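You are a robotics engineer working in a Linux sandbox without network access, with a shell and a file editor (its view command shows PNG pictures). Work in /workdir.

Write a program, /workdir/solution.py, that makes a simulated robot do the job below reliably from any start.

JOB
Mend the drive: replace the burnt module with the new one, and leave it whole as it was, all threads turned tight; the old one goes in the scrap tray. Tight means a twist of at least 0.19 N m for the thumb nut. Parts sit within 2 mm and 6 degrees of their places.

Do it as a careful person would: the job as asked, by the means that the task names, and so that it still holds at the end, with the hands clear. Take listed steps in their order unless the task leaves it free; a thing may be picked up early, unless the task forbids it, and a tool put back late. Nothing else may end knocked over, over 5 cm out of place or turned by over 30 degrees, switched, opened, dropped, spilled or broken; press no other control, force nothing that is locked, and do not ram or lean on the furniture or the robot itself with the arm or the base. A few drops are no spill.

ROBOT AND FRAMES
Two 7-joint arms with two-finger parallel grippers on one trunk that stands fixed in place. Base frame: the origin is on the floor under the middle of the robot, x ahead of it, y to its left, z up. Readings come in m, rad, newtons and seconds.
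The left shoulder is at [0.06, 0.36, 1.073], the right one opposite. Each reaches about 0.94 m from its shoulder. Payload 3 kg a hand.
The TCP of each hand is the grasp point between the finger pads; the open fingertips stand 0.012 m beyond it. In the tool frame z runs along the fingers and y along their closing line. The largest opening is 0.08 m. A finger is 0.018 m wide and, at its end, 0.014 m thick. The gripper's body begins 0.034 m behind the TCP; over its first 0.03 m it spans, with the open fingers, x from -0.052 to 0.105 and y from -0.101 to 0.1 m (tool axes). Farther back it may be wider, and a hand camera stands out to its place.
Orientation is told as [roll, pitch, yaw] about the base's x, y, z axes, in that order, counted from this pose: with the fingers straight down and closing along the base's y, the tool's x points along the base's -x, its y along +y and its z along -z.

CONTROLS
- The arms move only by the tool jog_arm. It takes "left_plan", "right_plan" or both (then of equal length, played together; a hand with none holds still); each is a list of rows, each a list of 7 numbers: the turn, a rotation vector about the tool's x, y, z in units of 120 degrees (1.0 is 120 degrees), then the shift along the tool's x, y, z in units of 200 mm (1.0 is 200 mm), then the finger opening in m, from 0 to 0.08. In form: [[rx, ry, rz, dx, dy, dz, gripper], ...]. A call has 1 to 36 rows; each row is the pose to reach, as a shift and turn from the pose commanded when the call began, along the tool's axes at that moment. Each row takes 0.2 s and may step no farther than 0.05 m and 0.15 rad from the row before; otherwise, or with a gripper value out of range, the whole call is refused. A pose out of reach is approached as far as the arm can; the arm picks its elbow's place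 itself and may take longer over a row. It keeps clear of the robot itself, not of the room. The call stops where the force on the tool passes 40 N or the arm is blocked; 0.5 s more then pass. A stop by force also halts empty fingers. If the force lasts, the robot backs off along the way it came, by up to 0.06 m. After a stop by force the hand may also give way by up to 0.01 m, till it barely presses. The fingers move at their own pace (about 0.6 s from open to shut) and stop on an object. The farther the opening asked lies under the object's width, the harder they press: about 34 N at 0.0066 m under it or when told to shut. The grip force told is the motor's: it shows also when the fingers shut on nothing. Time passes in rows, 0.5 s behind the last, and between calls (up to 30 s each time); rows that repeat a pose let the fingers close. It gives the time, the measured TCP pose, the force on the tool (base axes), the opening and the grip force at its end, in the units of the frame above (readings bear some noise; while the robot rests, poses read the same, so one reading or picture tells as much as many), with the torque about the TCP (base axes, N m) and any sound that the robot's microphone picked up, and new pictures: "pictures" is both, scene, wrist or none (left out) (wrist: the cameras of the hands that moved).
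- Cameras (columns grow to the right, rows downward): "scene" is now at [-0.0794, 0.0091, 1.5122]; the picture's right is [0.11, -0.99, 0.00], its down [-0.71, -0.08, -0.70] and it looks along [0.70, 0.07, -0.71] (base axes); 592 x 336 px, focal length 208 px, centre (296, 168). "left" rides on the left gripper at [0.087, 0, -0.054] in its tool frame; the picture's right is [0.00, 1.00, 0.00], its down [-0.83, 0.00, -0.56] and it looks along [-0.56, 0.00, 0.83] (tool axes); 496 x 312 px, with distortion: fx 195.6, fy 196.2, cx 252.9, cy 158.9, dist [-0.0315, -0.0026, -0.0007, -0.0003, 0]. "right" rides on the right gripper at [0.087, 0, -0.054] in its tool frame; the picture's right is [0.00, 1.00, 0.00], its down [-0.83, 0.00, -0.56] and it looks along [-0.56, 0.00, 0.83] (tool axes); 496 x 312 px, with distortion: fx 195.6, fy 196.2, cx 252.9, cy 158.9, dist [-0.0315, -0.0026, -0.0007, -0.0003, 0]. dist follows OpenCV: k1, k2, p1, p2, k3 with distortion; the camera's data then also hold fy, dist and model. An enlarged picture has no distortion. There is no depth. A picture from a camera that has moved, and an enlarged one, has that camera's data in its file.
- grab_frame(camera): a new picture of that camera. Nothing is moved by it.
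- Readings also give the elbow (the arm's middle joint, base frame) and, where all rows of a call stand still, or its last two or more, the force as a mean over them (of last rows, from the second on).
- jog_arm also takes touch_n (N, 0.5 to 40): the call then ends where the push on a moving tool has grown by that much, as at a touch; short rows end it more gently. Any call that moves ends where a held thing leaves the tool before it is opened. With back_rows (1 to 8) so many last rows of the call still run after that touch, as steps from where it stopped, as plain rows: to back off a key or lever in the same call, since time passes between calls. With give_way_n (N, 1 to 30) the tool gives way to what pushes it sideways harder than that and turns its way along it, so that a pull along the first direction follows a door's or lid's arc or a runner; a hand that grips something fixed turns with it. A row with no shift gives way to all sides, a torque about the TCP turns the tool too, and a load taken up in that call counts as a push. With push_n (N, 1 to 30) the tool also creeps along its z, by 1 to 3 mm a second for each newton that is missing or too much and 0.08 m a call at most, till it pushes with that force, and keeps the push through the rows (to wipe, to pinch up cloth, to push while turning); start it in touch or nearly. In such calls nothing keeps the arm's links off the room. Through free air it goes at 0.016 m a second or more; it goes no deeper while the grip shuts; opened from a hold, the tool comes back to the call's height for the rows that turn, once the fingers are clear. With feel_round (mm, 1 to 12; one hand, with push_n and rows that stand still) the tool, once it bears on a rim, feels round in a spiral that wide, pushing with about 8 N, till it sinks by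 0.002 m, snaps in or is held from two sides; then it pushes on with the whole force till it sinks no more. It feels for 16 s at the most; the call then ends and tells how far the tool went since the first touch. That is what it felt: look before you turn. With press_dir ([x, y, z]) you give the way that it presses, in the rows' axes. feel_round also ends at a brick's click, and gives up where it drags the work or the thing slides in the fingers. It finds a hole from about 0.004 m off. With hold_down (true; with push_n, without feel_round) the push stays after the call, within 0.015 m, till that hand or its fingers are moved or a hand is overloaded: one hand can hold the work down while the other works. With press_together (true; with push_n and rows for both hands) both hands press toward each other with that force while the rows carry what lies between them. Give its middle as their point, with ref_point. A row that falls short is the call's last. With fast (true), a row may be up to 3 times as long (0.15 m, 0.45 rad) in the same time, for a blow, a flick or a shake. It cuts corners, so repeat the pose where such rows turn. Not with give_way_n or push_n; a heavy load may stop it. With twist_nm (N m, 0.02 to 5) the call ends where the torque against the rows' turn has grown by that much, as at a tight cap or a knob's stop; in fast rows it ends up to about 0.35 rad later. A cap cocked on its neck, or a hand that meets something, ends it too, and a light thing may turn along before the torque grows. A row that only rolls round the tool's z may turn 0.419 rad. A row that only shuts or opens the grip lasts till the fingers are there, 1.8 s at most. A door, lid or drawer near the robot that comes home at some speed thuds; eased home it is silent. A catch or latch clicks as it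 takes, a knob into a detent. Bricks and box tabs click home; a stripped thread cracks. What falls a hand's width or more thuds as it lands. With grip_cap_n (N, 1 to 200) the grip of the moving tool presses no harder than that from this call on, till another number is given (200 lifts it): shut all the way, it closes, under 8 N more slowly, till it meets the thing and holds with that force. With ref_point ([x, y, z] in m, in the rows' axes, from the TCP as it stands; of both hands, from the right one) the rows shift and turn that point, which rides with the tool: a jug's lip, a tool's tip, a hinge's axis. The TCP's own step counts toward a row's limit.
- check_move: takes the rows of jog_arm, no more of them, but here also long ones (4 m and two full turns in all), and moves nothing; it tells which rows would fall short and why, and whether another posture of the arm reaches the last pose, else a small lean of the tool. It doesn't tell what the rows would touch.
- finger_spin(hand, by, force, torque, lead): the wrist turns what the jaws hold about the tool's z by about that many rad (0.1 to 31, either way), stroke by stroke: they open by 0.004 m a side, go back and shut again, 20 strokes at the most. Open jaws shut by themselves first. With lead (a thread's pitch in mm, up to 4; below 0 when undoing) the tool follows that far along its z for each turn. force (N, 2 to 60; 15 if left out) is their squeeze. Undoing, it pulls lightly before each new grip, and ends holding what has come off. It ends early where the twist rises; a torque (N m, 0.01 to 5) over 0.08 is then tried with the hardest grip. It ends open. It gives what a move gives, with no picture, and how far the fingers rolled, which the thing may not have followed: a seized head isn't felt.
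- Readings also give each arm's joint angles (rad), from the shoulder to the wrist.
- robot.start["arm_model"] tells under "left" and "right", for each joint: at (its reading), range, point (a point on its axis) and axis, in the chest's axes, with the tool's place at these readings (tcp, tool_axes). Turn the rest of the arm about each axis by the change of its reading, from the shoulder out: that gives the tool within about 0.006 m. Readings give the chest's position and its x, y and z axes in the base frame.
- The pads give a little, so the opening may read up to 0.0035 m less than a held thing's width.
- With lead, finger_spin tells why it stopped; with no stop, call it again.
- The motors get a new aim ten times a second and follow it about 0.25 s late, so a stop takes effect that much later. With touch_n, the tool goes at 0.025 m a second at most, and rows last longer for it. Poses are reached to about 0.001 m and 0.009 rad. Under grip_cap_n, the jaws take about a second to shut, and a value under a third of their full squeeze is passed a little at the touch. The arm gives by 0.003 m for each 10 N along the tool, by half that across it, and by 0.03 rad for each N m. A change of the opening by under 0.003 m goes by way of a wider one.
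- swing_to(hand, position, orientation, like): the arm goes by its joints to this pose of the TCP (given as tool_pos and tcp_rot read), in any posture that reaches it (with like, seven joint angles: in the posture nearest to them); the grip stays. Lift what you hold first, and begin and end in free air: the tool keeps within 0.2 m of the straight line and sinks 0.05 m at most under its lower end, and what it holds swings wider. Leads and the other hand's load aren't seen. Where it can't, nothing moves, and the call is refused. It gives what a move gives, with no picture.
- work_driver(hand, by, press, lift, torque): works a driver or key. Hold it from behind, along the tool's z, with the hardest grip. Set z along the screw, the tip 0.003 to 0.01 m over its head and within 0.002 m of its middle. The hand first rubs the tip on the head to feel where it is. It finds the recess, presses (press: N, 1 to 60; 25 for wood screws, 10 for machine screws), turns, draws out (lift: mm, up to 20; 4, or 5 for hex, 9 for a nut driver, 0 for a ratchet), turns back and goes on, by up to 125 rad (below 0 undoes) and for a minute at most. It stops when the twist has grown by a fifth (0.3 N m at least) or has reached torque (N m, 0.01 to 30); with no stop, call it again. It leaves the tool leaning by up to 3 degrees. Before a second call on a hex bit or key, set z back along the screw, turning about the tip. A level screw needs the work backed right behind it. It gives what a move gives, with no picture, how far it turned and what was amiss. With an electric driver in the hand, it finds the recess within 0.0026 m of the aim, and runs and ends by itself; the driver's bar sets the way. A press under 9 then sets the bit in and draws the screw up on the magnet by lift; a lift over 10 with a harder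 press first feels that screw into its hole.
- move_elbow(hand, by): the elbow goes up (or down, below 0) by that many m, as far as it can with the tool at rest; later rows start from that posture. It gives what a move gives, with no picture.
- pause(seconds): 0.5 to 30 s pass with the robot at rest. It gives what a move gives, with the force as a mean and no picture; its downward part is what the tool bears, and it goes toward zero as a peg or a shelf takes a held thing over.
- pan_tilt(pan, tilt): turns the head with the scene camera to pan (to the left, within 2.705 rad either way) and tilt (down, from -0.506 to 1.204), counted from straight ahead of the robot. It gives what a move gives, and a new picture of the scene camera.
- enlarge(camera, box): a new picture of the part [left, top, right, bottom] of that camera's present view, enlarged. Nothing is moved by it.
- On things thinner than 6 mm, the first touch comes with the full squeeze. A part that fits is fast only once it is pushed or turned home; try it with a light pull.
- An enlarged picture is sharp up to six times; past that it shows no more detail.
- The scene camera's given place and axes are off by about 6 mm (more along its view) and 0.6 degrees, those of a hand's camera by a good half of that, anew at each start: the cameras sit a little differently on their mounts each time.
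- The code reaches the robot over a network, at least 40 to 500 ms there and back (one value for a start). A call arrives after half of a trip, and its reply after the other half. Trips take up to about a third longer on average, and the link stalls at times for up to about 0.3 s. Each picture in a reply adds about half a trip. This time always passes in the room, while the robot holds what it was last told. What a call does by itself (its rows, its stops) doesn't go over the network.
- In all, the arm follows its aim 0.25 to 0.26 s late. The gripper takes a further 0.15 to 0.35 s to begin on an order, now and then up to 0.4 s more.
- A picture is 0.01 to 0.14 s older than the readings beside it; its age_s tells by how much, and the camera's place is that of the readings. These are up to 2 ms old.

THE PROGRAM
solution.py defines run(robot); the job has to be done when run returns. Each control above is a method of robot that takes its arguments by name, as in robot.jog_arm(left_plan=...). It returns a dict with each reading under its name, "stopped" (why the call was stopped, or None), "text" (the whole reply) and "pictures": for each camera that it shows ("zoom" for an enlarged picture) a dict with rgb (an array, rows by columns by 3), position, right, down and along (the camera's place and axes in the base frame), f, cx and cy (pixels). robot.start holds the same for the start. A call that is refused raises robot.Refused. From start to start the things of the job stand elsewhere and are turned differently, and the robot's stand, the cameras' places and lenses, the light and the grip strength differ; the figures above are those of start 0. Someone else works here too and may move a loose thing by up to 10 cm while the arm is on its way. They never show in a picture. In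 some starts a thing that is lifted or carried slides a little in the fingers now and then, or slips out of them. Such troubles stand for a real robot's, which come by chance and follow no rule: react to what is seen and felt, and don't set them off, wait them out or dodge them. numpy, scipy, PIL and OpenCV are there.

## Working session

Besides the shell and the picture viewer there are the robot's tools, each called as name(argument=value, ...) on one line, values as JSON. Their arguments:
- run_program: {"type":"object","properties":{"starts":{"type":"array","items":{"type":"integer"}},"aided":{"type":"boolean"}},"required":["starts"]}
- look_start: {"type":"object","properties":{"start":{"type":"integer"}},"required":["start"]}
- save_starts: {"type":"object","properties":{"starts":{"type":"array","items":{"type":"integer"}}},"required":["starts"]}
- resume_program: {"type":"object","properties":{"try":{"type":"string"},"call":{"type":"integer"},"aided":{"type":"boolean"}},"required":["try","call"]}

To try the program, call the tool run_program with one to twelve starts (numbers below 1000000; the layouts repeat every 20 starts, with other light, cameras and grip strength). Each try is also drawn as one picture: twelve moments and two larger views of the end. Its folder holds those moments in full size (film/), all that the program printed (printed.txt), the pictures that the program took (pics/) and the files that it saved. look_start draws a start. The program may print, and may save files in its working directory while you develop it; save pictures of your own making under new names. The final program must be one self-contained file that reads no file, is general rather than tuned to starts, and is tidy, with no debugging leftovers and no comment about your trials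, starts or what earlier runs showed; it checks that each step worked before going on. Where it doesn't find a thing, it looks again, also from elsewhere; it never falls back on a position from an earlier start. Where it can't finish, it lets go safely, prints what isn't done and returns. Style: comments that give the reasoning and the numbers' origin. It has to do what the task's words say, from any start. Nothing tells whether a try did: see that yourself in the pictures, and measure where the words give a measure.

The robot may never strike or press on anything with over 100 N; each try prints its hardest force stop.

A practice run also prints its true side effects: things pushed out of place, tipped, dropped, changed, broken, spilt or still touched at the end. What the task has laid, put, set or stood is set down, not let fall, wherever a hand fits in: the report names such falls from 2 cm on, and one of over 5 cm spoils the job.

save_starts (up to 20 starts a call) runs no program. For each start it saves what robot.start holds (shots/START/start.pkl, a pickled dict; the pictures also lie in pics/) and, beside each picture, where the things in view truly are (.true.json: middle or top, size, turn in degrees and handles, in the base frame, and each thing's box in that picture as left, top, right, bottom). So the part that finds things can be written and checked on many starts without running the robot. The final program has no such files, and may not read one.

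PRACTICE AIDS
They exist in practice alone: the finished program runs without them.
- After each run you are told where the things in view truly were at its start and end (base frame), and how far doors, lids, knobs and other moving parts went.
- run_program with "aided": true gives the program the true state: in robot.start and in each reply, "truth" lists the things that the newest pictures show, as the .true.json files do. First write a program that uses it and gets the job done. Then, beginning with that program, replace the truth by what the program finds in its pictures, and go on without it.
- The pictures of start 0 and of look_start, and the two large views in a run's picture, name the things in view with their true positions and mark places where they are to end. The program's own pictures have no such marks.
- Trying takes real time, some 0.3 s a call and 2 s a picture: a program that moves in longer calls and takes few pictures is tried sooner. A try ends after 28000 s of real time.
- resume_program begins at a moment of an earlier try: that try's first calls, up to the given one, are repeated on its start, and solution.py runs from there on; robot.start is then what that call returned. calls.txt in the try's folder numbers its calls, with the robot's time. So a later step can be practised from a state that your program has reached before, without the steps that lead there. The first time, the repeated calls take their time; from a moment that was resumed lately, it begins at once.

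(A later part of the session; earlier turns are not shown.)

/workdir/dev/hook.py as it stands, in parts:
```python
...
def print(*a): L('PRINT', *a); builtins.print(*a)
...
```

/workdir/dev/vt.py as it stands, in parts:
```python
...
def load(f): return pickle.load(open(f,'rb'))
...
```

```bash
cd /workdir; cat dev/e9.py 2>/dev/null | head -5; grep -l "carry" dev/e*.py; tail -25 runs/012_start25/solution.py; for d in runs/01[012]_start*; do echo $d; cut -c1-100 $d/log.txt | grep -v STOPPED | awk '{printf "%s | ", $0} END {print ""}' | sed -E 's/ +/ /g' | cut -c1-700; done
```

```text
def st(L,tag):
    r=L.robot.grab_frame(camera='left'); p,R=L.meas()
    T=[t for t in r['truth'] if t['name']=='new module']
    s=''
    if T: s=(np.round(R.T@(np.array(T[0]['centre'])-p)*1e3).tolist(),round(T[0]['yaw']-np.degrees(yaw_of(R))),T[0]['tilt'],T[0]['centre'])
dev/e9.py
    r=arm.last;k=arm.side
    print(tag,'t',r['time_s'],'err',np.round((np.array(r[k+'_tool_pos'])-arm.p)*1e3,1),'z',r[k+'_tool_pos'][2],'rot',r[k+'_tcp_rot'],'F',r.get(k+'_mean force',r[k+'_ft_force']),'T',r[k+'_torque'],'gap',r[k+'_finger_gap'],r[k+'_gripper_force'],'q',r[k+'_joint angles'],r['stopped'],[l for l in r['text'].split('\n') if 'sound' in l or 'hear' in l])
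def yaw_of(R): return np.arctan2(-R[1,0],-R[0,0])
def st(L,tag):
    r=L.robot.grab_frame(camera='left'); p,R=L.meas()
    T=[t for t in r['truth'] if t['name']=='new module']
    s=''
    if T: s=(np.round(R.T@(np.array(T[0]['centre'])-p)*1e3).tolist(),round(T[0]['yaw']-np.degrees(yaw_of(R))),T[0]['tilt'],T[0]['centre'])
    print(tag,L.last['time_s'],'gap',L.last['left_finger_gap'],s,L.last['stopped'],[l for l in L.last['text'].split('\n') if 'heard' in l])
    return r
def run(robot):
    L=Arm(robot,'left'); Rr=Arm(robot,'right')
    D=thing(robot.start,'motor drive'); c=np.array(D['centre'])
    M=thing(robot.start,'new module'); m=np.array(M['centre'])
    print('start',M['centre'],M['yaw'])
    Rr.go([0.35,-0.40,1.15])
    for k in range(2):
        L.go(m+[0,0,0.1],down(np.radians(M['yaw'])),g=0.06)
        r=st(L,'above'); M=thing(r,'new module'); m=np.array(M['centre'])
        L.go([m[0],m[1],m[2]+0.007],down(np.radians(M['yaw'])),step=0.03); L.go(g=0); st(L,'grip')
        L.go(L.p+[0,0,0.11],step=0.02); st(L,'lift')
        p=L.p.copy()
        L.go([c[0]-0.05,c[1],0.9]); st(L,'carry')
        L.go(p); st(L,'back')
        L.go([m[0],m[1],m[2]+0.01],step=0.03); L.go(g=0.06); st(L,'put')
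runs/010_start3
hold t 221.7 err [-0.1 -0.3 0.6] z 0.8806 rot [0.002, 0.002, -2.248] F [0.2, -0.4, -0.5] T [-0.01, | hold t 222.4 err [-0.1 -0.3 0.7] z 0.8807 rot [-0.002, 0.0, -2.25] F [0.13, 0.1, 0.05] T [0.0, -0.0 | hold t 223.2 err [-0.1 -0.3 0.6] z 0.8806 rot [-0.002, 0.0, -2.25] F [-0.01, 0.27, 0.07] T [0.01, 0 | fine 0 [ 0. 0.3 -0.6] [-1.3 -1.6 -1.5] 223.9 | fine 1 [ 0. 0.3 -0.6] [-1.3 -1.6 -1.5] 224.7 | fine 2 [ 0.3 -0.6 0.6] [-1.3 -1.6 -1.5] 225.5 | fine 3 [-0.3 0. -0.8] [2.9 6.7 3.5] 226.2 | fine 4 [ 0.4 -0.3 0.8] [ 3.9 -3.1 -5.5] 227.0 | hold t 228.2 err [ 0.2 -1.4 -0.5] z 0.8995 rot [-0.004, -0.007, -2.246] F [-0.6, 0.8, 0.1] T [-0.03, | hold t 228.9 err [ 0. -2.1 -0.6] z 0.8994 rot [0.0, -0.005
runs/011_start3
start cmd [0. 0. 0.] err [-0.3 -0.2 0.7] [ 3. 2. -1.] [0.147, 0.51, 0.199, 1.679, -0.12, 0.967, -1 | y+ cmd [0. 0.3 0. ] err [ 0.4 -0.2 -0.1] [1. 2. 2.] [0.147, 0.511, 0.199, 1.679, -0.119, 0.965, -1. | y+ cmd [0. 0.6 0. ] err [ 0.4 -0.6 -0.3] [1. 2. 2.] [0.147, 0.511, 0.199, 1.681, -0.119, 0.963, -1. | y+ cmd [0. 0.9 0. ] err [-0.3 0.1 -0.4] [1. 2. 2.] [0.145, 0.51, 0.199, 1.682, -0.119, 0.963, -1.6 | y+ cmd [0. 1.2 0. ] err [ 1. -0.1 -0.2] [1. 2. 2.] [0.145, 0.513, 0.199, 1.677, -0.119, 0.965, -1. | y+ cmd [0. 1.5 0. ] err [ 0.9 -0.4 -0.5] [1. 2. 2.] [0.145, 0.513, 0.199, 1.677, -0.119, 0.965, -1. | y+ cmd [0. 1.8 0. ] err [ 1. 0.3 -0.6] [1. 2. 2.] [0.143, 0.511, 0.199, 1.679, -0.119, 0.96
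runs/012_start21
start [0.38, 0.078, 0.755] -38.0 | above 5.4 gap 0.0598 ([-1.0, -1.0, 100.0], 0, 0, [0.38, 0.078, 0.755]) None [] | grip 8.7 gap 0.0312 ([1.0, -0.0, 8.0], 0, 0, [0.38, 0.079, 0.755]) None [] | lift 10.7 gap 0.0312 ([1.0, -0.0, 8.0], 0, 0, [0.378, 0.077, 0.865]) None [] | carry 12.9 gap 0.0312 ([0.0, 1.0, 8.0], 0, 0, [0.599, 0.241, 0.893]) None [] | back 15.1 gap 0.0312 ([-0.0, -1.0, 8.0], 0, 0, [0.381, 0.075, 0.865]) None [] | put 17.9 gap 0.0602 ([1.0, 0.0, 11.0], 0, 0, [0.379, 0.078, 0.755]) None [] | above 19.3 gap 0.0602 ([0.0, -1.0, 98.0], 0, 0, [0.379, 0.078, 0.755]) None [] | grip 22.1 gap 0.0312 ([-1.0, 0.0, 7.0], 0, 0, [0.38, 0.078, 0.755]) None [] | lift 24.1 gap 0.0312 ([-1.0, -0.
runs/012_start22
start [0.415, 0.03, 0.755] -27.0 | above 5.1 gap 0.06 ([-1.0, -1.0, 98.0], 0, 0, [0.415, 0.03, 0.755]) None [] | grip 8.9 gap 0.0311 ([-2.0, -0.0, 6.0], 0, 0, [0.415, 0.031, 0.755]) None [] | lift 11.2 gap 0.0311 ([-2.0, -0.0, 6.0], 0, 0, [0.415, 0.031, 0.865]) None [] | carry 13.5 gap 0.0311 ([-2.0, 1.0, 7.0], 0, 0, [0.612, 0.194, 0.893]) None [] | back 15.9 gap 0.0311 ([-3.0, -0.0, 6.0], 0, 0, [0.416, 0.03, 0.866]) None [] | put 19.0 gap 0.0601 ([-2.0, -0.0, 10.0], 0, 0, [0.414, 0.03, 0.755]) None [] | above 20.6 gap 0.0601 ([-1.0, 2.0, 99.0], 0, 0, [0.414, 0.03, 0.755]) None [] | grip 24.2 gap 0.0312 ([-0.0, 1.0, 7.0], 0, 0, [0.414, 0.03, 0.755]) None [] | lift 26.4 gap 0.0312 ([-0.0, -0.
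runs/012_start24
start [0.35, 0.107, 0.755] -57.0 | above 6.5 gap 0.0598 ([0.0, 0.0, 99.0], 0, 0, [0.35, 0.107, 0.755]) None [] | grip 9.7 gap 0.0311 ([1.0, -0.0, 6.0], 0, 0, [0.35, 0.107, 0.755]) None [] | lift 11.5 gap 0.0311 ([1.0, -0.0, 6.0], 0, 0, [0.349, 0.107, 0.866]) None [] | carry 14.0 gap 0.0311 ([1.0, -0.0, 7.0], 0, 0, [0.612, 0.246, 0.893]) None [] | back 16.2 gap 0.0311 ([1.0, 0.0, 7.0], 0, 0, [0.349, 0.108, 0.865]) None [] | put 18.9 gap 0.0605 ([1.0, -0.0, 10.0], 0, 0, [0.349, 0.107, 0.755]) None [] | above 20.4 gap 0.0605 ([1.0, -0.0, 100.0], 0, 0, [0.349, 0.107, 0.755]) None [] | grip 24.1 gap 0.0313 ([-0.0, -0.0, 7.0], 0, 0, [0.349, 0.107, 0.755]) None [] | lift 26.2 gap 0.0313 ([0.0, 0.0,
runs/012_start25
start [0.505, -0.022, 0.755] -41.0 | above 6.2 gap 0.0599 ([0.0, 0.0, 99.0], 0, 0, [0.505, -0.022, 0.755]) None [] | grip 9.9 gap 0.0315 ([-1.0, -0.0, 6.0], 0, 0, [0.505, -0.023, 0.755]) None [] | lift 11.9 gap 0.0315 ([-1.0, 0.0, 6.0], 0, 0, [0.506, -0.022, 0.866]) None [] | carry 14.1 gap 0.0315 ([-1.0, 0.0, 6.0], 0, 0, [0.697, 0.136, 0.894]) None [] | back 16.3 gap 0.0 ([-15.0, 90.0, 126.0], 0, 0, [0.575, 0.036, 0.747]) None ['heard: thud'] | put 18.6 gap 0.0592 ([-14.0, 90.0, 126.0], 0, 0, [0.575, 0.036, 0.747]) None [] | above 19.6 gap 0.0592 ([-15.0, 91.0, 108.0], 0, 0, [0.575, 0.036, 0.747]) None [] | grip 23.1 gap 0.0312 ([1.0, -0.0, 7.0], 0, 0, [0.576, 0.037, 0.747]) None [] | lift 
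runs/012_start26
start [0.523, -0.071, 0.755] -32.0 | above 5.4 gap 0.0601 ([-1.0, -0.0, 102.0], 0, 0, [0.523, -0.071, 0.755]) None [] | grip 9.8 gap 0.0312 ([0.0, 0.0, 7.0], 0, 0, [0.522, -0.071, 0.755]) None [] | lift 12.0 gap 0.0312 ([-0.0, -0.0, 7.0], 0, 0, [0.522, -0.072, 0.865]) None [] | carry 13.8 gap 0.0312 ([-1.0, 0.0, 8.0], 0, 0, [0.617, 0.055, 0.891]) None [] | back 15.7 gap 0.0312 ([-0.0, -1.0, 7.0], 0, 0, [0.521, -0.072, 0.864]) None [] | put 18.8 gap 0.06 ([-1.0, -0.0, 8.0], 0, 0, [0.522, -0.069, 0.755]) None [] | above 20.4 gap 0.06 ([1.0, 1.0, 101.0], 0, 0, [0.522, -0.069, 0.755]) None [] | grip 24.1 gap 0.0311 ([-1.0, -0.0, 8.0], 0, 0, [0.522, -0.069, 0.755]) None [] | lift 26.3 gap 0.0311 
runs/012_start27
start [0.394, 0.021, 0.755] -50.0 | above 6.5 gap 0.0601 ([1.0, -1.0, 97.0], 0, 0, [0.394, 0.021, 0.755]) None [] | grip 11.5 gap 0.0311 ([-1.0, -0.0, 6.0], 0, 0, [0.395, 0.021, 0.755]) None [] | lift 14.1 gap 0.0311 ([-2.0, 1.0, 8.0], 0, 2, [0.396, 0.02, 0.864]) None [] | carry 17.1 gap 0.0 ([-5.0, -99.0, 151.0], -29, 0, [0.496, 0.131, 0.747]) stopped in row 7 (left hand | back 20.0 gap 0.0 ([20.0, 151.0, 125.0], -29, 0, [0.496, 0.131, 0.747]) None [] | put 23.9 gap 0.0602 ([22.0, 151.0, 17.0], -29, 0, [0.496, 0.131, 0.747]) None [] | above 25.9 gap 0.0602 ([20.0, 151.0, 107.0], -29, 0, [0.496, 0.131, 0.747]) None [] | grip 31.5 gap 0.0313 ([6.0, -0.0, 6.0], 0, 0, [0.494, 0.135, 0.747]) Non
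runs/012_start28
start [0.488, -0.151, 0.755] -44.0 | above 4.8 gap 0.0598 ([1.0, 1.0, 100.0], 0, 0, [0.488, -0.151, 0.755]) None [] | grip 8.0 gap 0.0311 ([-0.0, 0.0, 6.0], 0, 0, [0.488, -0.151, 0.755]) None [] | lift 9.9 gap 0.0311 ([0.0, 1.0, 7.0], 0, 0, [0.488, -0.15, 0.865]) None [] | carry 12.2 gap 0.0311 ([-0.0, -0.0, 7.0], 0, 0, [0.719, 0.063, 0.892]) None [] | back 14.6 gap 0.0311 ([-0.0, -1.0, 6.0], 0, 0, [0.487, -0.153, 0.867]) None [] | put 17.3 gap 0.06 ([-1.0, 1.0, 13.0], 0, 0, [0.49, -0.151, 0.755]) None [] | above 18.6 gap 0.06 ([-1.0, 0.0, 102.0], 0, 0, [0.49, -0.151, 0.755]) None [] | grip 21.8 gap 0.0311 ([0.0, 0.0, 5.0], 0, 0, [0.489, -0.152, 0.755]) None [] | lift 23.7 gap 0.031 ([-0.0, 
runs/012_start29
start [0.437, -0.018, 0.755] -57.0 | above 5.3 gap 0.0598 ([1.0, 1.0, 98.0], 0, 0, [0.437, -0.018, 0.755]) None [] | grip 8.4 gap 0.0312 ([0.0, -0.0, 5.0], 0, 0, [0.437, -0.018, 0.755]) None [] | lift 10.2 gap 0.0309 ([0.0, -0.0, 5.0], 0, 0, [0.436, -0.018, 0.867]) None [] | carry 12.1 gap 0.0309 ([-0.0, -0.0, 5.0], 0, 0, [0.654, 0.079, 0.895]) None [] | back 13.9 gap 0.0309 ([-0.0, -0.0, 5.0], 0, 0, [0.436, -0.02, 0.866]) None [] | put 16.5 gap 0.0599 ([-0.0, -0.0, 10.0], 0, 0, [0.437, -0.016, 0.755]) None [] | above 17.7 gap 0.0599 ([-0.0, 2.0, 101.0], 0, 0, [0.437, -0.016, 0.755]) None [] | grip 20.5 gap 0.0309 ([-1.0, -0.0, 7.0], 0, 0, [0.437, -0.017, 0.755]) None [] | lift 22.3 gap 0.03
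runs/012_start30
start [0.439, -0.028, 0.755] -44.0 | above 5.6 gap 0.0602 ([-3.0, 2.0, 100.0], 0, 0, [0.439, -0.028, 0.755]) None [] | grip 9.6 gap 0.0311 ([-2.0, -0.0, 9.0], 0, 0, [0.438, -0.029, 0.755]) None [] | lift 12.0 gap 0.0311 ([-3.0, 0.0, 8.0], 0, 0, [0.44, -0.03, 0.864]) None [] | carry 14.5 gap 0.0311 ([-3.0, 0.0, 8.0], 0, 0, [0.651, 0.067, 0.892]) None [] | back 16.9 gap 0.0311 ([-2.0, -0.0, 9.0], 0, 0, [0.442, -0.03, 0.864]) None [] | put 20.6 gap 0.0601 ([-3.0, -0.0, 12.0], 0, 0, [0.442, -0.03, 0.755]) None [] | above 22.4 gap 0.0601 ([-2.0, 1.0, 101.0], 0, 0, [0.442, -0.03, 0.755]) None [] | grip 26.4 gap 0.0311 ([0.0, 0.0, 8.0], 0, 0, [0.442, -0.03, 0.755]) None [] | lift 28.9 gap 0.0311 ([
runs/012_start31
start [0.355, -0.074, 0.755] -54.0 | above 6.8 gap 0.06 ([-0.0, 0.0, 101.0], 0, 0, [0.355, -0.074, 0.755]) None [] | grip 12.1 gap 0.0308 ([-1.0, -0.0, 8.0], 0, 0, [0.355, -0.075, 0.755]) None [] | lift 15.0 gap 0.0308 ([-1.0, 0.0, 7.0], 0, 0, [0.355, -0.074, 0.865]) None [] | carry 18.1 gap 0.0308 ([-1.0, -0.0, 7.0], 0, 0, [0.548, 0.069, 0.893]) None [] | back 21.2 gap 0.0308 ([-1.0, 0.0, 8.0], 0, 0, [0.356, -0.075, 0.864]) None [] | put 25.2 gap 0.0598 ([-0.0, 0.0, 9.0], 0, 0, [0.356, -0.075, 0.755]) None [] | above 27.5 gap 0.0598 ([-2.0, 0.0, 99.0], 0, 0, [0.356, -0.075, 0.755]) None [] | grip 32.1 gap 0.0312 ([-1.0, -0.0, 6.0], 0, 0, [0.356, -0.076, 0.755]) None [] | lift 35.0 gap 0.031
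runs/012_start32
start [0.44, -0.056, 0.755] -47.0 | above 4.7 gap 0.0599 ([-1.0, -0.0, 100.0], 0, 0, [0.44, -0.056, 0.755]) None [] | grip 8.3 gap 0.0311 ([0.0, -1.0, 6.0], 0, 0, [0.439, -0.057, 0.755]) None [] | lift 10.3 gap 0.0311 ([-0.0, 0.0, 7.0], 0, 0, [0.439, -0.056, 0.865]) None [] | carry 12.8 gap 0.0311 ([1.0, 1.0, 7.0], 0, 0, [0.695, 0.098, 0.894]) None [] | back 15.3 gap 0.0311 ([0.0, -1.0, 6.0], 0, 0, [0.439, -0.057, 0.864]) None [] | put 18.4 gap 0.0601 ([1.0, -0.0, 10.0], 0, 0, [0.438, -0.056, 0.755]) None [] | above 19.8 gap 0.0601 ([0.0, -1.0, 100.0], 0, 0, [0.438, -0.056, 0.755]) None [] | grip 23.4 gap 0.0311 ([-0.0, -0.0, 6.0], 0, 0, [0.437, -0.058, 0.755]) None [] | lift 25.5 gap 0.0311
runs/012_start33
start [0.416, -0.018, 0.755] -36.0 | above 5.4 gap 0.0598 ([-1.0, -2.0, 101.0], 0, 0, [0.416, -0.018, 0.755]) None [] | grip 9.1 gap 0.031 ([-2.0, 0.0, 9.0], 0, 0, [0.416, -0.018, 0.755]) None [] | lift 11.5 gap 0.031 ([-1.0, 0.0, 9.0], 0, 0, [0.417, -0.017, 0.863]) None [] | carry 14.2 gap 0.031 ([-1.0, 1.0, 10.0], 0, 0, [0.589, 0.189, 0.891]) None [] | back 16.9 gap 0.031 ([-2.0, -0.0, 9.0], 0, 0, [0.417, -0.017, 0.863]) None [] | put 20.4 gap 0.0598 ([-1.0, 0.0, 12.0], 0, 0, [0.417, -0.017, 0.755]) None [] | above 22.2 gap 0.0598 ([-3.0, -1.0, 101.0], 0, 0, [0.417, -0.017, 0.755]) None [] | grip 26.2 gap 0.0311 ([-2.0, 0.0, 7.0], 0, 0, [0.419, -0.015, 0.755]) None [] | lift 28.7 gap 0.031
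```

```bash
cd /workdir; python - <<'E'
import json,glob,numpy as np
for s in range(20):
    T={}
    for f in glob.glob(f'shots/{s}/pics/*.true.json'):
        t=json.load(open(f)); t=t['things'] if isinstance(t,dict) else t
        for x in t:
            if 'centre' in x: T[x['name']]=x
    d=T.get('motor drive'); 
    if not d: print(s,'-'); continue
    c=np.array(d['centre'][:2]); y=np.radians(d['yaw']); a=np.array([np.cos(y),np.sin(y)])*.036; S=np.array([.06,.36])
    f=lambda n:'%.2f'%np.linalg.norm(np.array(T[n]['centre'][:2])-S) if n in T else '-'
    print(s,c,d['yaw'],'mid %.3f far nut %.3f'%(np.linalg.norm(c-S),max(np.linalg.norm(c+k*a-S) for k in(1,-1))),'tray',f('scrap tray'),'new',f('new module'))
E
```

```text
0 [0.812 0.095] -140.0 mid 0.797 far nut 0.816 tray 0.74 new 0.63
1 [0.649 0.241] -163.0 mid 0.601 far nut 0.633 tray 0.65 new 0.43
2 [0.66  0.194] -119.0 mid 0.623 far nut 0.632 tray 0.62 new 0.48
3 [0.768 0.138] -129.0 mid 0.742 far nut 0.756 tray 0.67 new 0.52
4 [0.663 0.245] -129.0 mid 0.614 far nut 0.632 tray 0.63 new 0.38
5 [0.745 0.137] -90.0 mid 0.720 far nut 0.732 tray 0.72 new 0.59
6 [0.667 0.054] -160.0 mid 0.680 far nut 0.705 tray 0.77 new 0.63
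7 [0.64  0.216] -133.0 mid 0.598 far nut 0.616 tray 0.64 new 0.48
8 [0.77  0.065] -123.0 mid 0.769 far nut 0.776 tray 0.78 new 0.67
9 [0.703 0.079] -150.0 mid 0.702 far nut 0.724 tray 0.66 new 0.53
10 [0.701 0.069] -134.0 mid 0.704 far nut 0.717 tray 0.72 new 0.54
11 [0.597 0.07 ] -163.0 mid 0.610 far nut 0.636 tray 0.71 new 0.52
12 [0.743 0.097] -120.0 mid 0.732 far nut 0.738 tray 0.72 new 0.56
13 [0.637 0.193] -87.0 mid 0.601 far nut 0.613 tray 0.67 new 0.52
14 [0.765 0.198] -125.0 mid 0.723 far nut 0.738 tray 0.73 new 0.54
15 [0.582 0.004] -146.0 mid 0.632 far nut 0.646 tray 0.75 new 0.64
16 [0.691 0.11 ] -145.0 mid 0.679 far nut 0.699 tray 0.47 new 0.42
17 [0.681 0.119] -80.0 mid 0.666 far nut 0.685 tray 0.77 new 0.55
18 [0.681 0.115] -172.0 mid 0.668 far nut 0.699 tray 0.67 new 0.59
19 [0.774 0.066] -161.0 mid 0.772 far nut 0.800 tray 0.80 new 0.62
```

```bash
cd /workdir; ls; wc -l src/*.py dev/hook.py; cat build.sh; cat ed.py; cat lg.sh; cat src/a_geom.py src/b_shapes.py
```

```text
__pycache__
build.sh
dev
ed.py
lg.sh
mont.py
old
pics
runs
shots
solution.py
src
start0
tab.py
v
   84 src/a_geom.py
  212 src/b_shapes.py
  212 src/c_eye.py
  101 src/d_hand.py
  117 src/e_bench.py
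  324 src/f_look.py
  540 src/g_job.py
   73 dev/hook.py
 1663 total
#!/bin/bash
# build.sh [extra files]: joins the sources into solution.py
cd /workdir; cat src/*.py "$@" > solution.py; python -m py_compile solution.py && wc -l solution.py
def sub(f,a,b,n=1):
    f='/workdir/src/'+f if '/' not in f else f
    s=open(f).read(); assert s.count(a)>=1,(f,a); assert n==0 or s.count(a)==1,('many',f,a); open(f,'w').write(s.replace(a,b))
#!/bin/bash
# lg.sh RUN FROM TO : compact log between two call numbers
awk -v a=${2:-0} -v b=${3:-99999} '{n=substr($2,2)+0; if(n>=a && n<=b) print}' runs/$1/log.txt | grep -v -e "> travel" -e "> spot" -e "> inspect" -e "> nut_h" -e "> release" -e "< spot True" | sed -E 's/ +/ /g; s/ cpu [0-9.]+//; s/STOP stopped in row ([0-9]+) \(left hand\): the force on the tool chan/TOUCH\1/; s/\[ /[/g; s/ \]/]/g; s/^ //' | cut -c1-190
"""Mend the motor drive with the left arm.

Order of work: both thumb nuts off, guard, fan and heat sink lifted from the studs and set aside,
the burnt module into the scrap tray, the new one into the socket, the stack back on, both nuts tight.

Everything is found by fitting the things' edges to pictures of the hand's camera. That camera is first
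calibrated on the drive, since it sits some mm off its told place and the holes leave only 0.5 mm.
"""
import cv2
import numpy as np
from scipy.spatial.transform import Rotation

MM = 0.001
DEG = np.pi / 180
UP = np.array([0.0, 0.0, 1.0])
BENCH = 0.740  # height of the mat, as the fingertips touch it


# ---------------------------------------------------------------- frames (4 x 4 matrices)

def frame(position=(0, 0, 0), axes=None):
    pose = np.eye(4)
    pose[:3, 3] = position
    if axes is not None:
        pose[:3, :3] = axes
    return pose


def turn(rotvec):
    return frame(axes=Rotation.from_rotvec(rotvec).as_matrix())


def standing(position, yaw):
    return frame(position) @ turn(UP * yaw)


def raised(pose, by):
    return frame(UP * by) @ pose


def carry(pose, points):
    return np.asarray(points) @ pose[:3, :3].T + pose[:3, 3]


def inv(pose):
    return frame(-pose[:3, :3].T @ pose[:3, 3], pose[:3, :3].T)


def rotvec_of(pose):
    return Rotation.from_matrix(pose[:3, :3]).as_rotvec()


def yaw_of(pose):
    """The heading, taken from the y axis so that it also holds for a leaning tool."""
    return np.arctan2(-pose[0, 1], pose[1, 1])


def tilt_of(pose):
    return np.arccos(np.clip(pose[2, 2], -1, 1))


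def wrap(angle, period=2 * np.pi):
    return (angle + period / 2) % period - period / 2


def length(vectors):
    return np.linalg.norm(vectors, axis=-1)


def apart(first, second):
    """Distance and angle between two poses."""
    return length(first[:3, 3] - second[:3, 3]), length(rotvec_of(inv(first) @ second))


def grid(xs, ys, zs):
    return np.stack(np.meshgrid(xs, ys, zs, indexing="ij"), -1).reshape(-1, 3)


def spread(reach, step):
    """Even steps from -reach to reach, with zero among them."""
    count = int(round(reach / step))
    return np.arange(-count, count + 1) * step


# ---------------------------------------------------------------- shapes

class Shape:
    """A rigid thing as blocks and posts, with the edges that a camera sees on it.

    It is described in mm from the middle of its foot, and kept in m.
    """

    def __init__(self, step=1.5):
        self.step = step  # spacing of the points along an edge
        self.solids = np.zeros((0, 7))  # middle, half size, 1 for a post
        self.points = np.zeros((0, 3))
        self.tangents = np.zeros((0, 3))

    def edge(self, points, tangents):
        self.points = np.vstack([self.points, points * MM])
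        self.tangents = np.vstack([self.tangents, np.broadcast_to(tangents, points.shape)])

    def line(self, start, end):
        start, run = np.array(start, float), np.subtract(end, start)
        count = int(length(run) / self.step)
        if count > 1:  # the corners are left out, as they are rounded
            self.edge(start + np.outer(np.arange(1, count) / count, run), run / length(run))

    def rect(self, x, y, z, dx, dy):
        for side in (-0.5, 0.5):
            self.line((x - dx / 2, y + side * dy, z), (x + dx / 2, y + side * dy, z))
            self.line((x + side * dx, y - dy / 2, z), (x + side * dx, y + dy / 2, z))

    def ring(self, x, y, z, diameter):
        angle = np.linspace(0, 2 * np.pi, max(12, int(np.pi * diameter / self.step)), False)
        out = np.stack([np.cos(angle), np.sin(angle), 0 * angle], 1)
        self.edge((x, y, z) + out * diameter / 2, np.cross(UP, out))

    def solid(self, x, y, low, high, dx, dy, is_post=0):
        row = np.array([x, y, (low + high) / 2, dx / 2, dy / 2, (high - low) / 2]) * MM
        self.solids = np.vstack([self.solids, [*row, is_post]])

    def block(self, x, y, low, high, dx, dy):
        self.solid(x, y, low, high, dx, dy)
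        self.rect(x, y, low, dx, dy)
        self.rect(x, y, high, dx, dy)
        for cx, cy, _ in grid([x - dx / 2, x + dx / 2], [y - dy / 2, y + dy / 2], [0]):
            self.line((cx, cy, low), (cx, cy, high))

    def post(self, x, y, low, high, diameter):
        self.solid(x, y, low, high, diameter, diameter, 1)
        self.ring(x, y, low, diameter)
        self.ring(x, y, high, diameter)

    def walls(self, low, high, dx, dy, thickness):
        for side in (-0.5, 0.5):
            self.solid(side * (dx - thickness), 0, low, high, thickness, dy)
            self.solid(0, side * (dy - thickness), low, high, dx, thickness)

    def hulls(self, pose):
        """For each solid, points in the base frame that enclose it."""
        angle = np.arange(12) * np.pi / 6
        circles = np.vstack([np.stack([np.cos(angle), np.sin(angle), 0 * angle + z], 1) for z in (-1, 1)])
        cube = grid([-1, 1], [-1, 1], [-1, 1])
        return [carry(pose, solid[:3] + solid[3:6] * (circles if solid[6] else cube)) for solid in self.solids]

    def outline(self, pose, eye):
        """Edge points and their directions in the base frame, with the posts' sides as seen from eye."""
        points, tangents = [self.points], [self.tangents]
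        local_eye = carry(inv(pose), eye)
        for x, y, z, radius, _, half, _ in self.solids[self.solids[:, 6] > 0]:
            towards = local_eye[:2] - (x, y)
            aside = np.arccos(min(1.0, radius / length(towards)))
            heights = z + spread(half, self.step * MM)[1:-1]
            for angle in np.arctan2(towards[1], towards[0]) + np.array([-aside, aside]):
                points.append(grid([x + radius * np.cos(angle)], [y + radius * np.sin(angle)], heights))
                tangents.append(np.tile(UP, (len(heights), 1)))
        return carry(pose, np.vstack(points)), np.vstack(tangents) @ pose[:3, :3].T

    def hides(self, pose, points, eye):
        """Which of the points the thing hides from eye."""
        start = carry(inv(pose), points)[:, None]
        run = carry(inv(pose), eye) - start
        run = np.where(np.abs(run) < 1e-9, 1e-9, run)
        start = start - self.solids[:, :3]
        half = self.solids[:, 3:6] - 0.3 * MM  # a little smaller, lest it hide its own edges
        first, second = (-half - start) / run, (half - start) / run
        enter, leave = np.minimum(first, second).max(-1), np.maximum(first, second).min(-1)
        square = (run[..., :2] ** 2).sum(-1)
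        middle = -(start[..., :2] * run[..., :2]).sum(-1) / square
        chord = middle ** 2 - ((start[..., :2] ** 2).sum(-1) - half[:, 0] ** 2) / square
        chord = np.where(self.solids[:, 6] > 0, np.sign(chord) * np.sqrt(np.abs(chord)), np.inf)
        enter, leave = np.maximum(enter, middle - chord), np.minimum(leave, middle + chord)
        return (np.minimum(leave, 1) > np.maximum(enter, 0)).any(1)


# All sizes below were measured in close pictures of the parts, from several sides.
STUD_X = 36  # the two studs stand this far from the drive's middle
STUD_TOP = 93.5
BOARD_TOP = 20


def drive_shape():
    shape = Shape(2.5)
    shape.block(0, 0, 0, 17.3, 150, 110)
    shape.solid(0, 0, 17, BOARD_TOP, 142, 102)
    shape.rect(0, 0, BOARD_TOP, 142, 102)
    shape.step = 1.5
    for side in (-1, 1):
        shape.post(STUD_X * side, 0, BOARD_TOP, STUD_TOP - 0.7, 6)  # the tip is chamfered
        shape.post(61, 34.2 * side, BOARD_TOP, 37.1, 13.7)  # capacitor
        shape.ring(61, 34.2 * side, 37.1, 9.9)
    shape.walls(BOARD_TOP, 23.8, 47.3, 39.3, 2)  # socket
    for z in (BOARD_TOP, 23.8):
        shape.rect(0, 0, z, 47.3, 39.3)
        shape.rect(0, 0, z, 43.3, 35.3)
    shape.block(-63.3, 24.8, BOARD_TOP, 32.2, 11.7, 40.5)  # terminal block
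    for screw in (-1.5, -0.5, 0.5, 1.5):
        shape.ring(-63.3, 24.8 + screw * 10.1, 32.2, 4.6)
    return shape


def module_shape():
    shape = Shape()
    shape.block(0, 0, 0.3, 12.4, 39.5, 31.7)  # 40 x 32, less its rounded edges
    shape.block(0, 0, 12.4, 14, 34, 26)
    return shape


def layer_shape(height, dx=50, dy=50):
    """A square layer of the stack with its two lugs."""
    shape = Shape()
    shape.block(0, 0, 0, height, dx, dy)
    for side in (-1, 1):
        shape.post(STUD_X * side, 0, 0, height, 16)
        shape.solid(27 * side, 0, 0, height, 8, 12)
        for z in (0, height):
            shape.ring(STUD_X * side, 0, z, 6.7)
    return shape


def sink_shape():
    shape = layer_shape(24, dx=51)
    shape.step = 4
    for fin in range(-4, 5):
        for side in (-0.5, 0.5):
            shape.line((5 * fin + side, -25, 24), (5 * fin + side, 25, 24))
    return shape


def fan_shape():
    shape = layer_shape(15)
    for z in (0, 15):
        shape.ring(0, 0, z, 47.1)
    shape.ring(0, 0, 14.8, 19.2)
    return shape


def guard_shape():
    shape = layer_shape(10, 50.3, 50.3)
    for z in (0, 10):
        shape.rect(0, 0, z, 44, 44)
    shape.step = 4
    for bar in range(-3, 4):
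        for side in (-1.05, 1.05):
            shape.line((-22, 6 * bar + side, 10), (22, 6 * bar + side, 10))
    return shape


def nut_shape():
    shape = Shape()
    shape.post(0, 0, 5.4, 15, 25.8)
    shape.post(0, 0, 0, 5.4, 13)
    for z in (0, 15):
        shape.ring(0, 0, z, 6.4)
    return shape


def tray_shape():
    shape = Shape(3)
    shape.solid(0, 0, 0, 4, 110, 90)
    shape.walls(0, 24.5, 109.4, 89.4, 3)
    shape.rect(0, 0, 0.5, 109.4, 89.4)
    shape.rect(0, 0, 24.5, 109.4, 89.4)
    shape.rect(0, 0, 24.5, 103.4, 83.4)
    return shape


def plate_shape():
    shape = Shape(2.5)
    shape.block(0, 0, 0.5, 8, 69.5, 59.5)
    return shape


def fingers_shape(gap):
    """The fingers and their links in the tool's frame, as they hide things from the camera."""
    shape = Shape()
    for side in (-1, 1):
        shape.solid(0, side * (gap / MM / 2 + 7.5), -8, 12.5, 18, 14)
        shape.solid(0, side * (gap / MM / 2 + 19), -36, -6, 22, 24)
    return shape


def hand_cloud(gap):
    """Points on the underside of the whole hand, in the tool's frame."""
    inner = gap / MM / 2
    fingers = grid(spread(9, 3), inner + np.linspace(0, 14, 6), [12, 4, -4])
    links = np.vstack([grid(spread(9, 3), [inner + 14 + out], [-out]) for out in range(2, 34, 3)])
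    body = grid(spread(20, 4), np.arange(0, 102, 4), [-34.5])
    back_box = grid(np.arange(-52, -20, 4), np.arange(0, 17, 4), [-45])
    camera = grid(np.arange(21, 106, 4), np.arange(0, 25, 4), [-49])
    wrist = grid(spread(56, 8), np.arange(0, 57, 8), [-110, -180])
    half = np.vstack([fingers, links, body, back_box, camera, wrist]) * MM
    return np.vstack([half, half * (1, -1, 1)])
```

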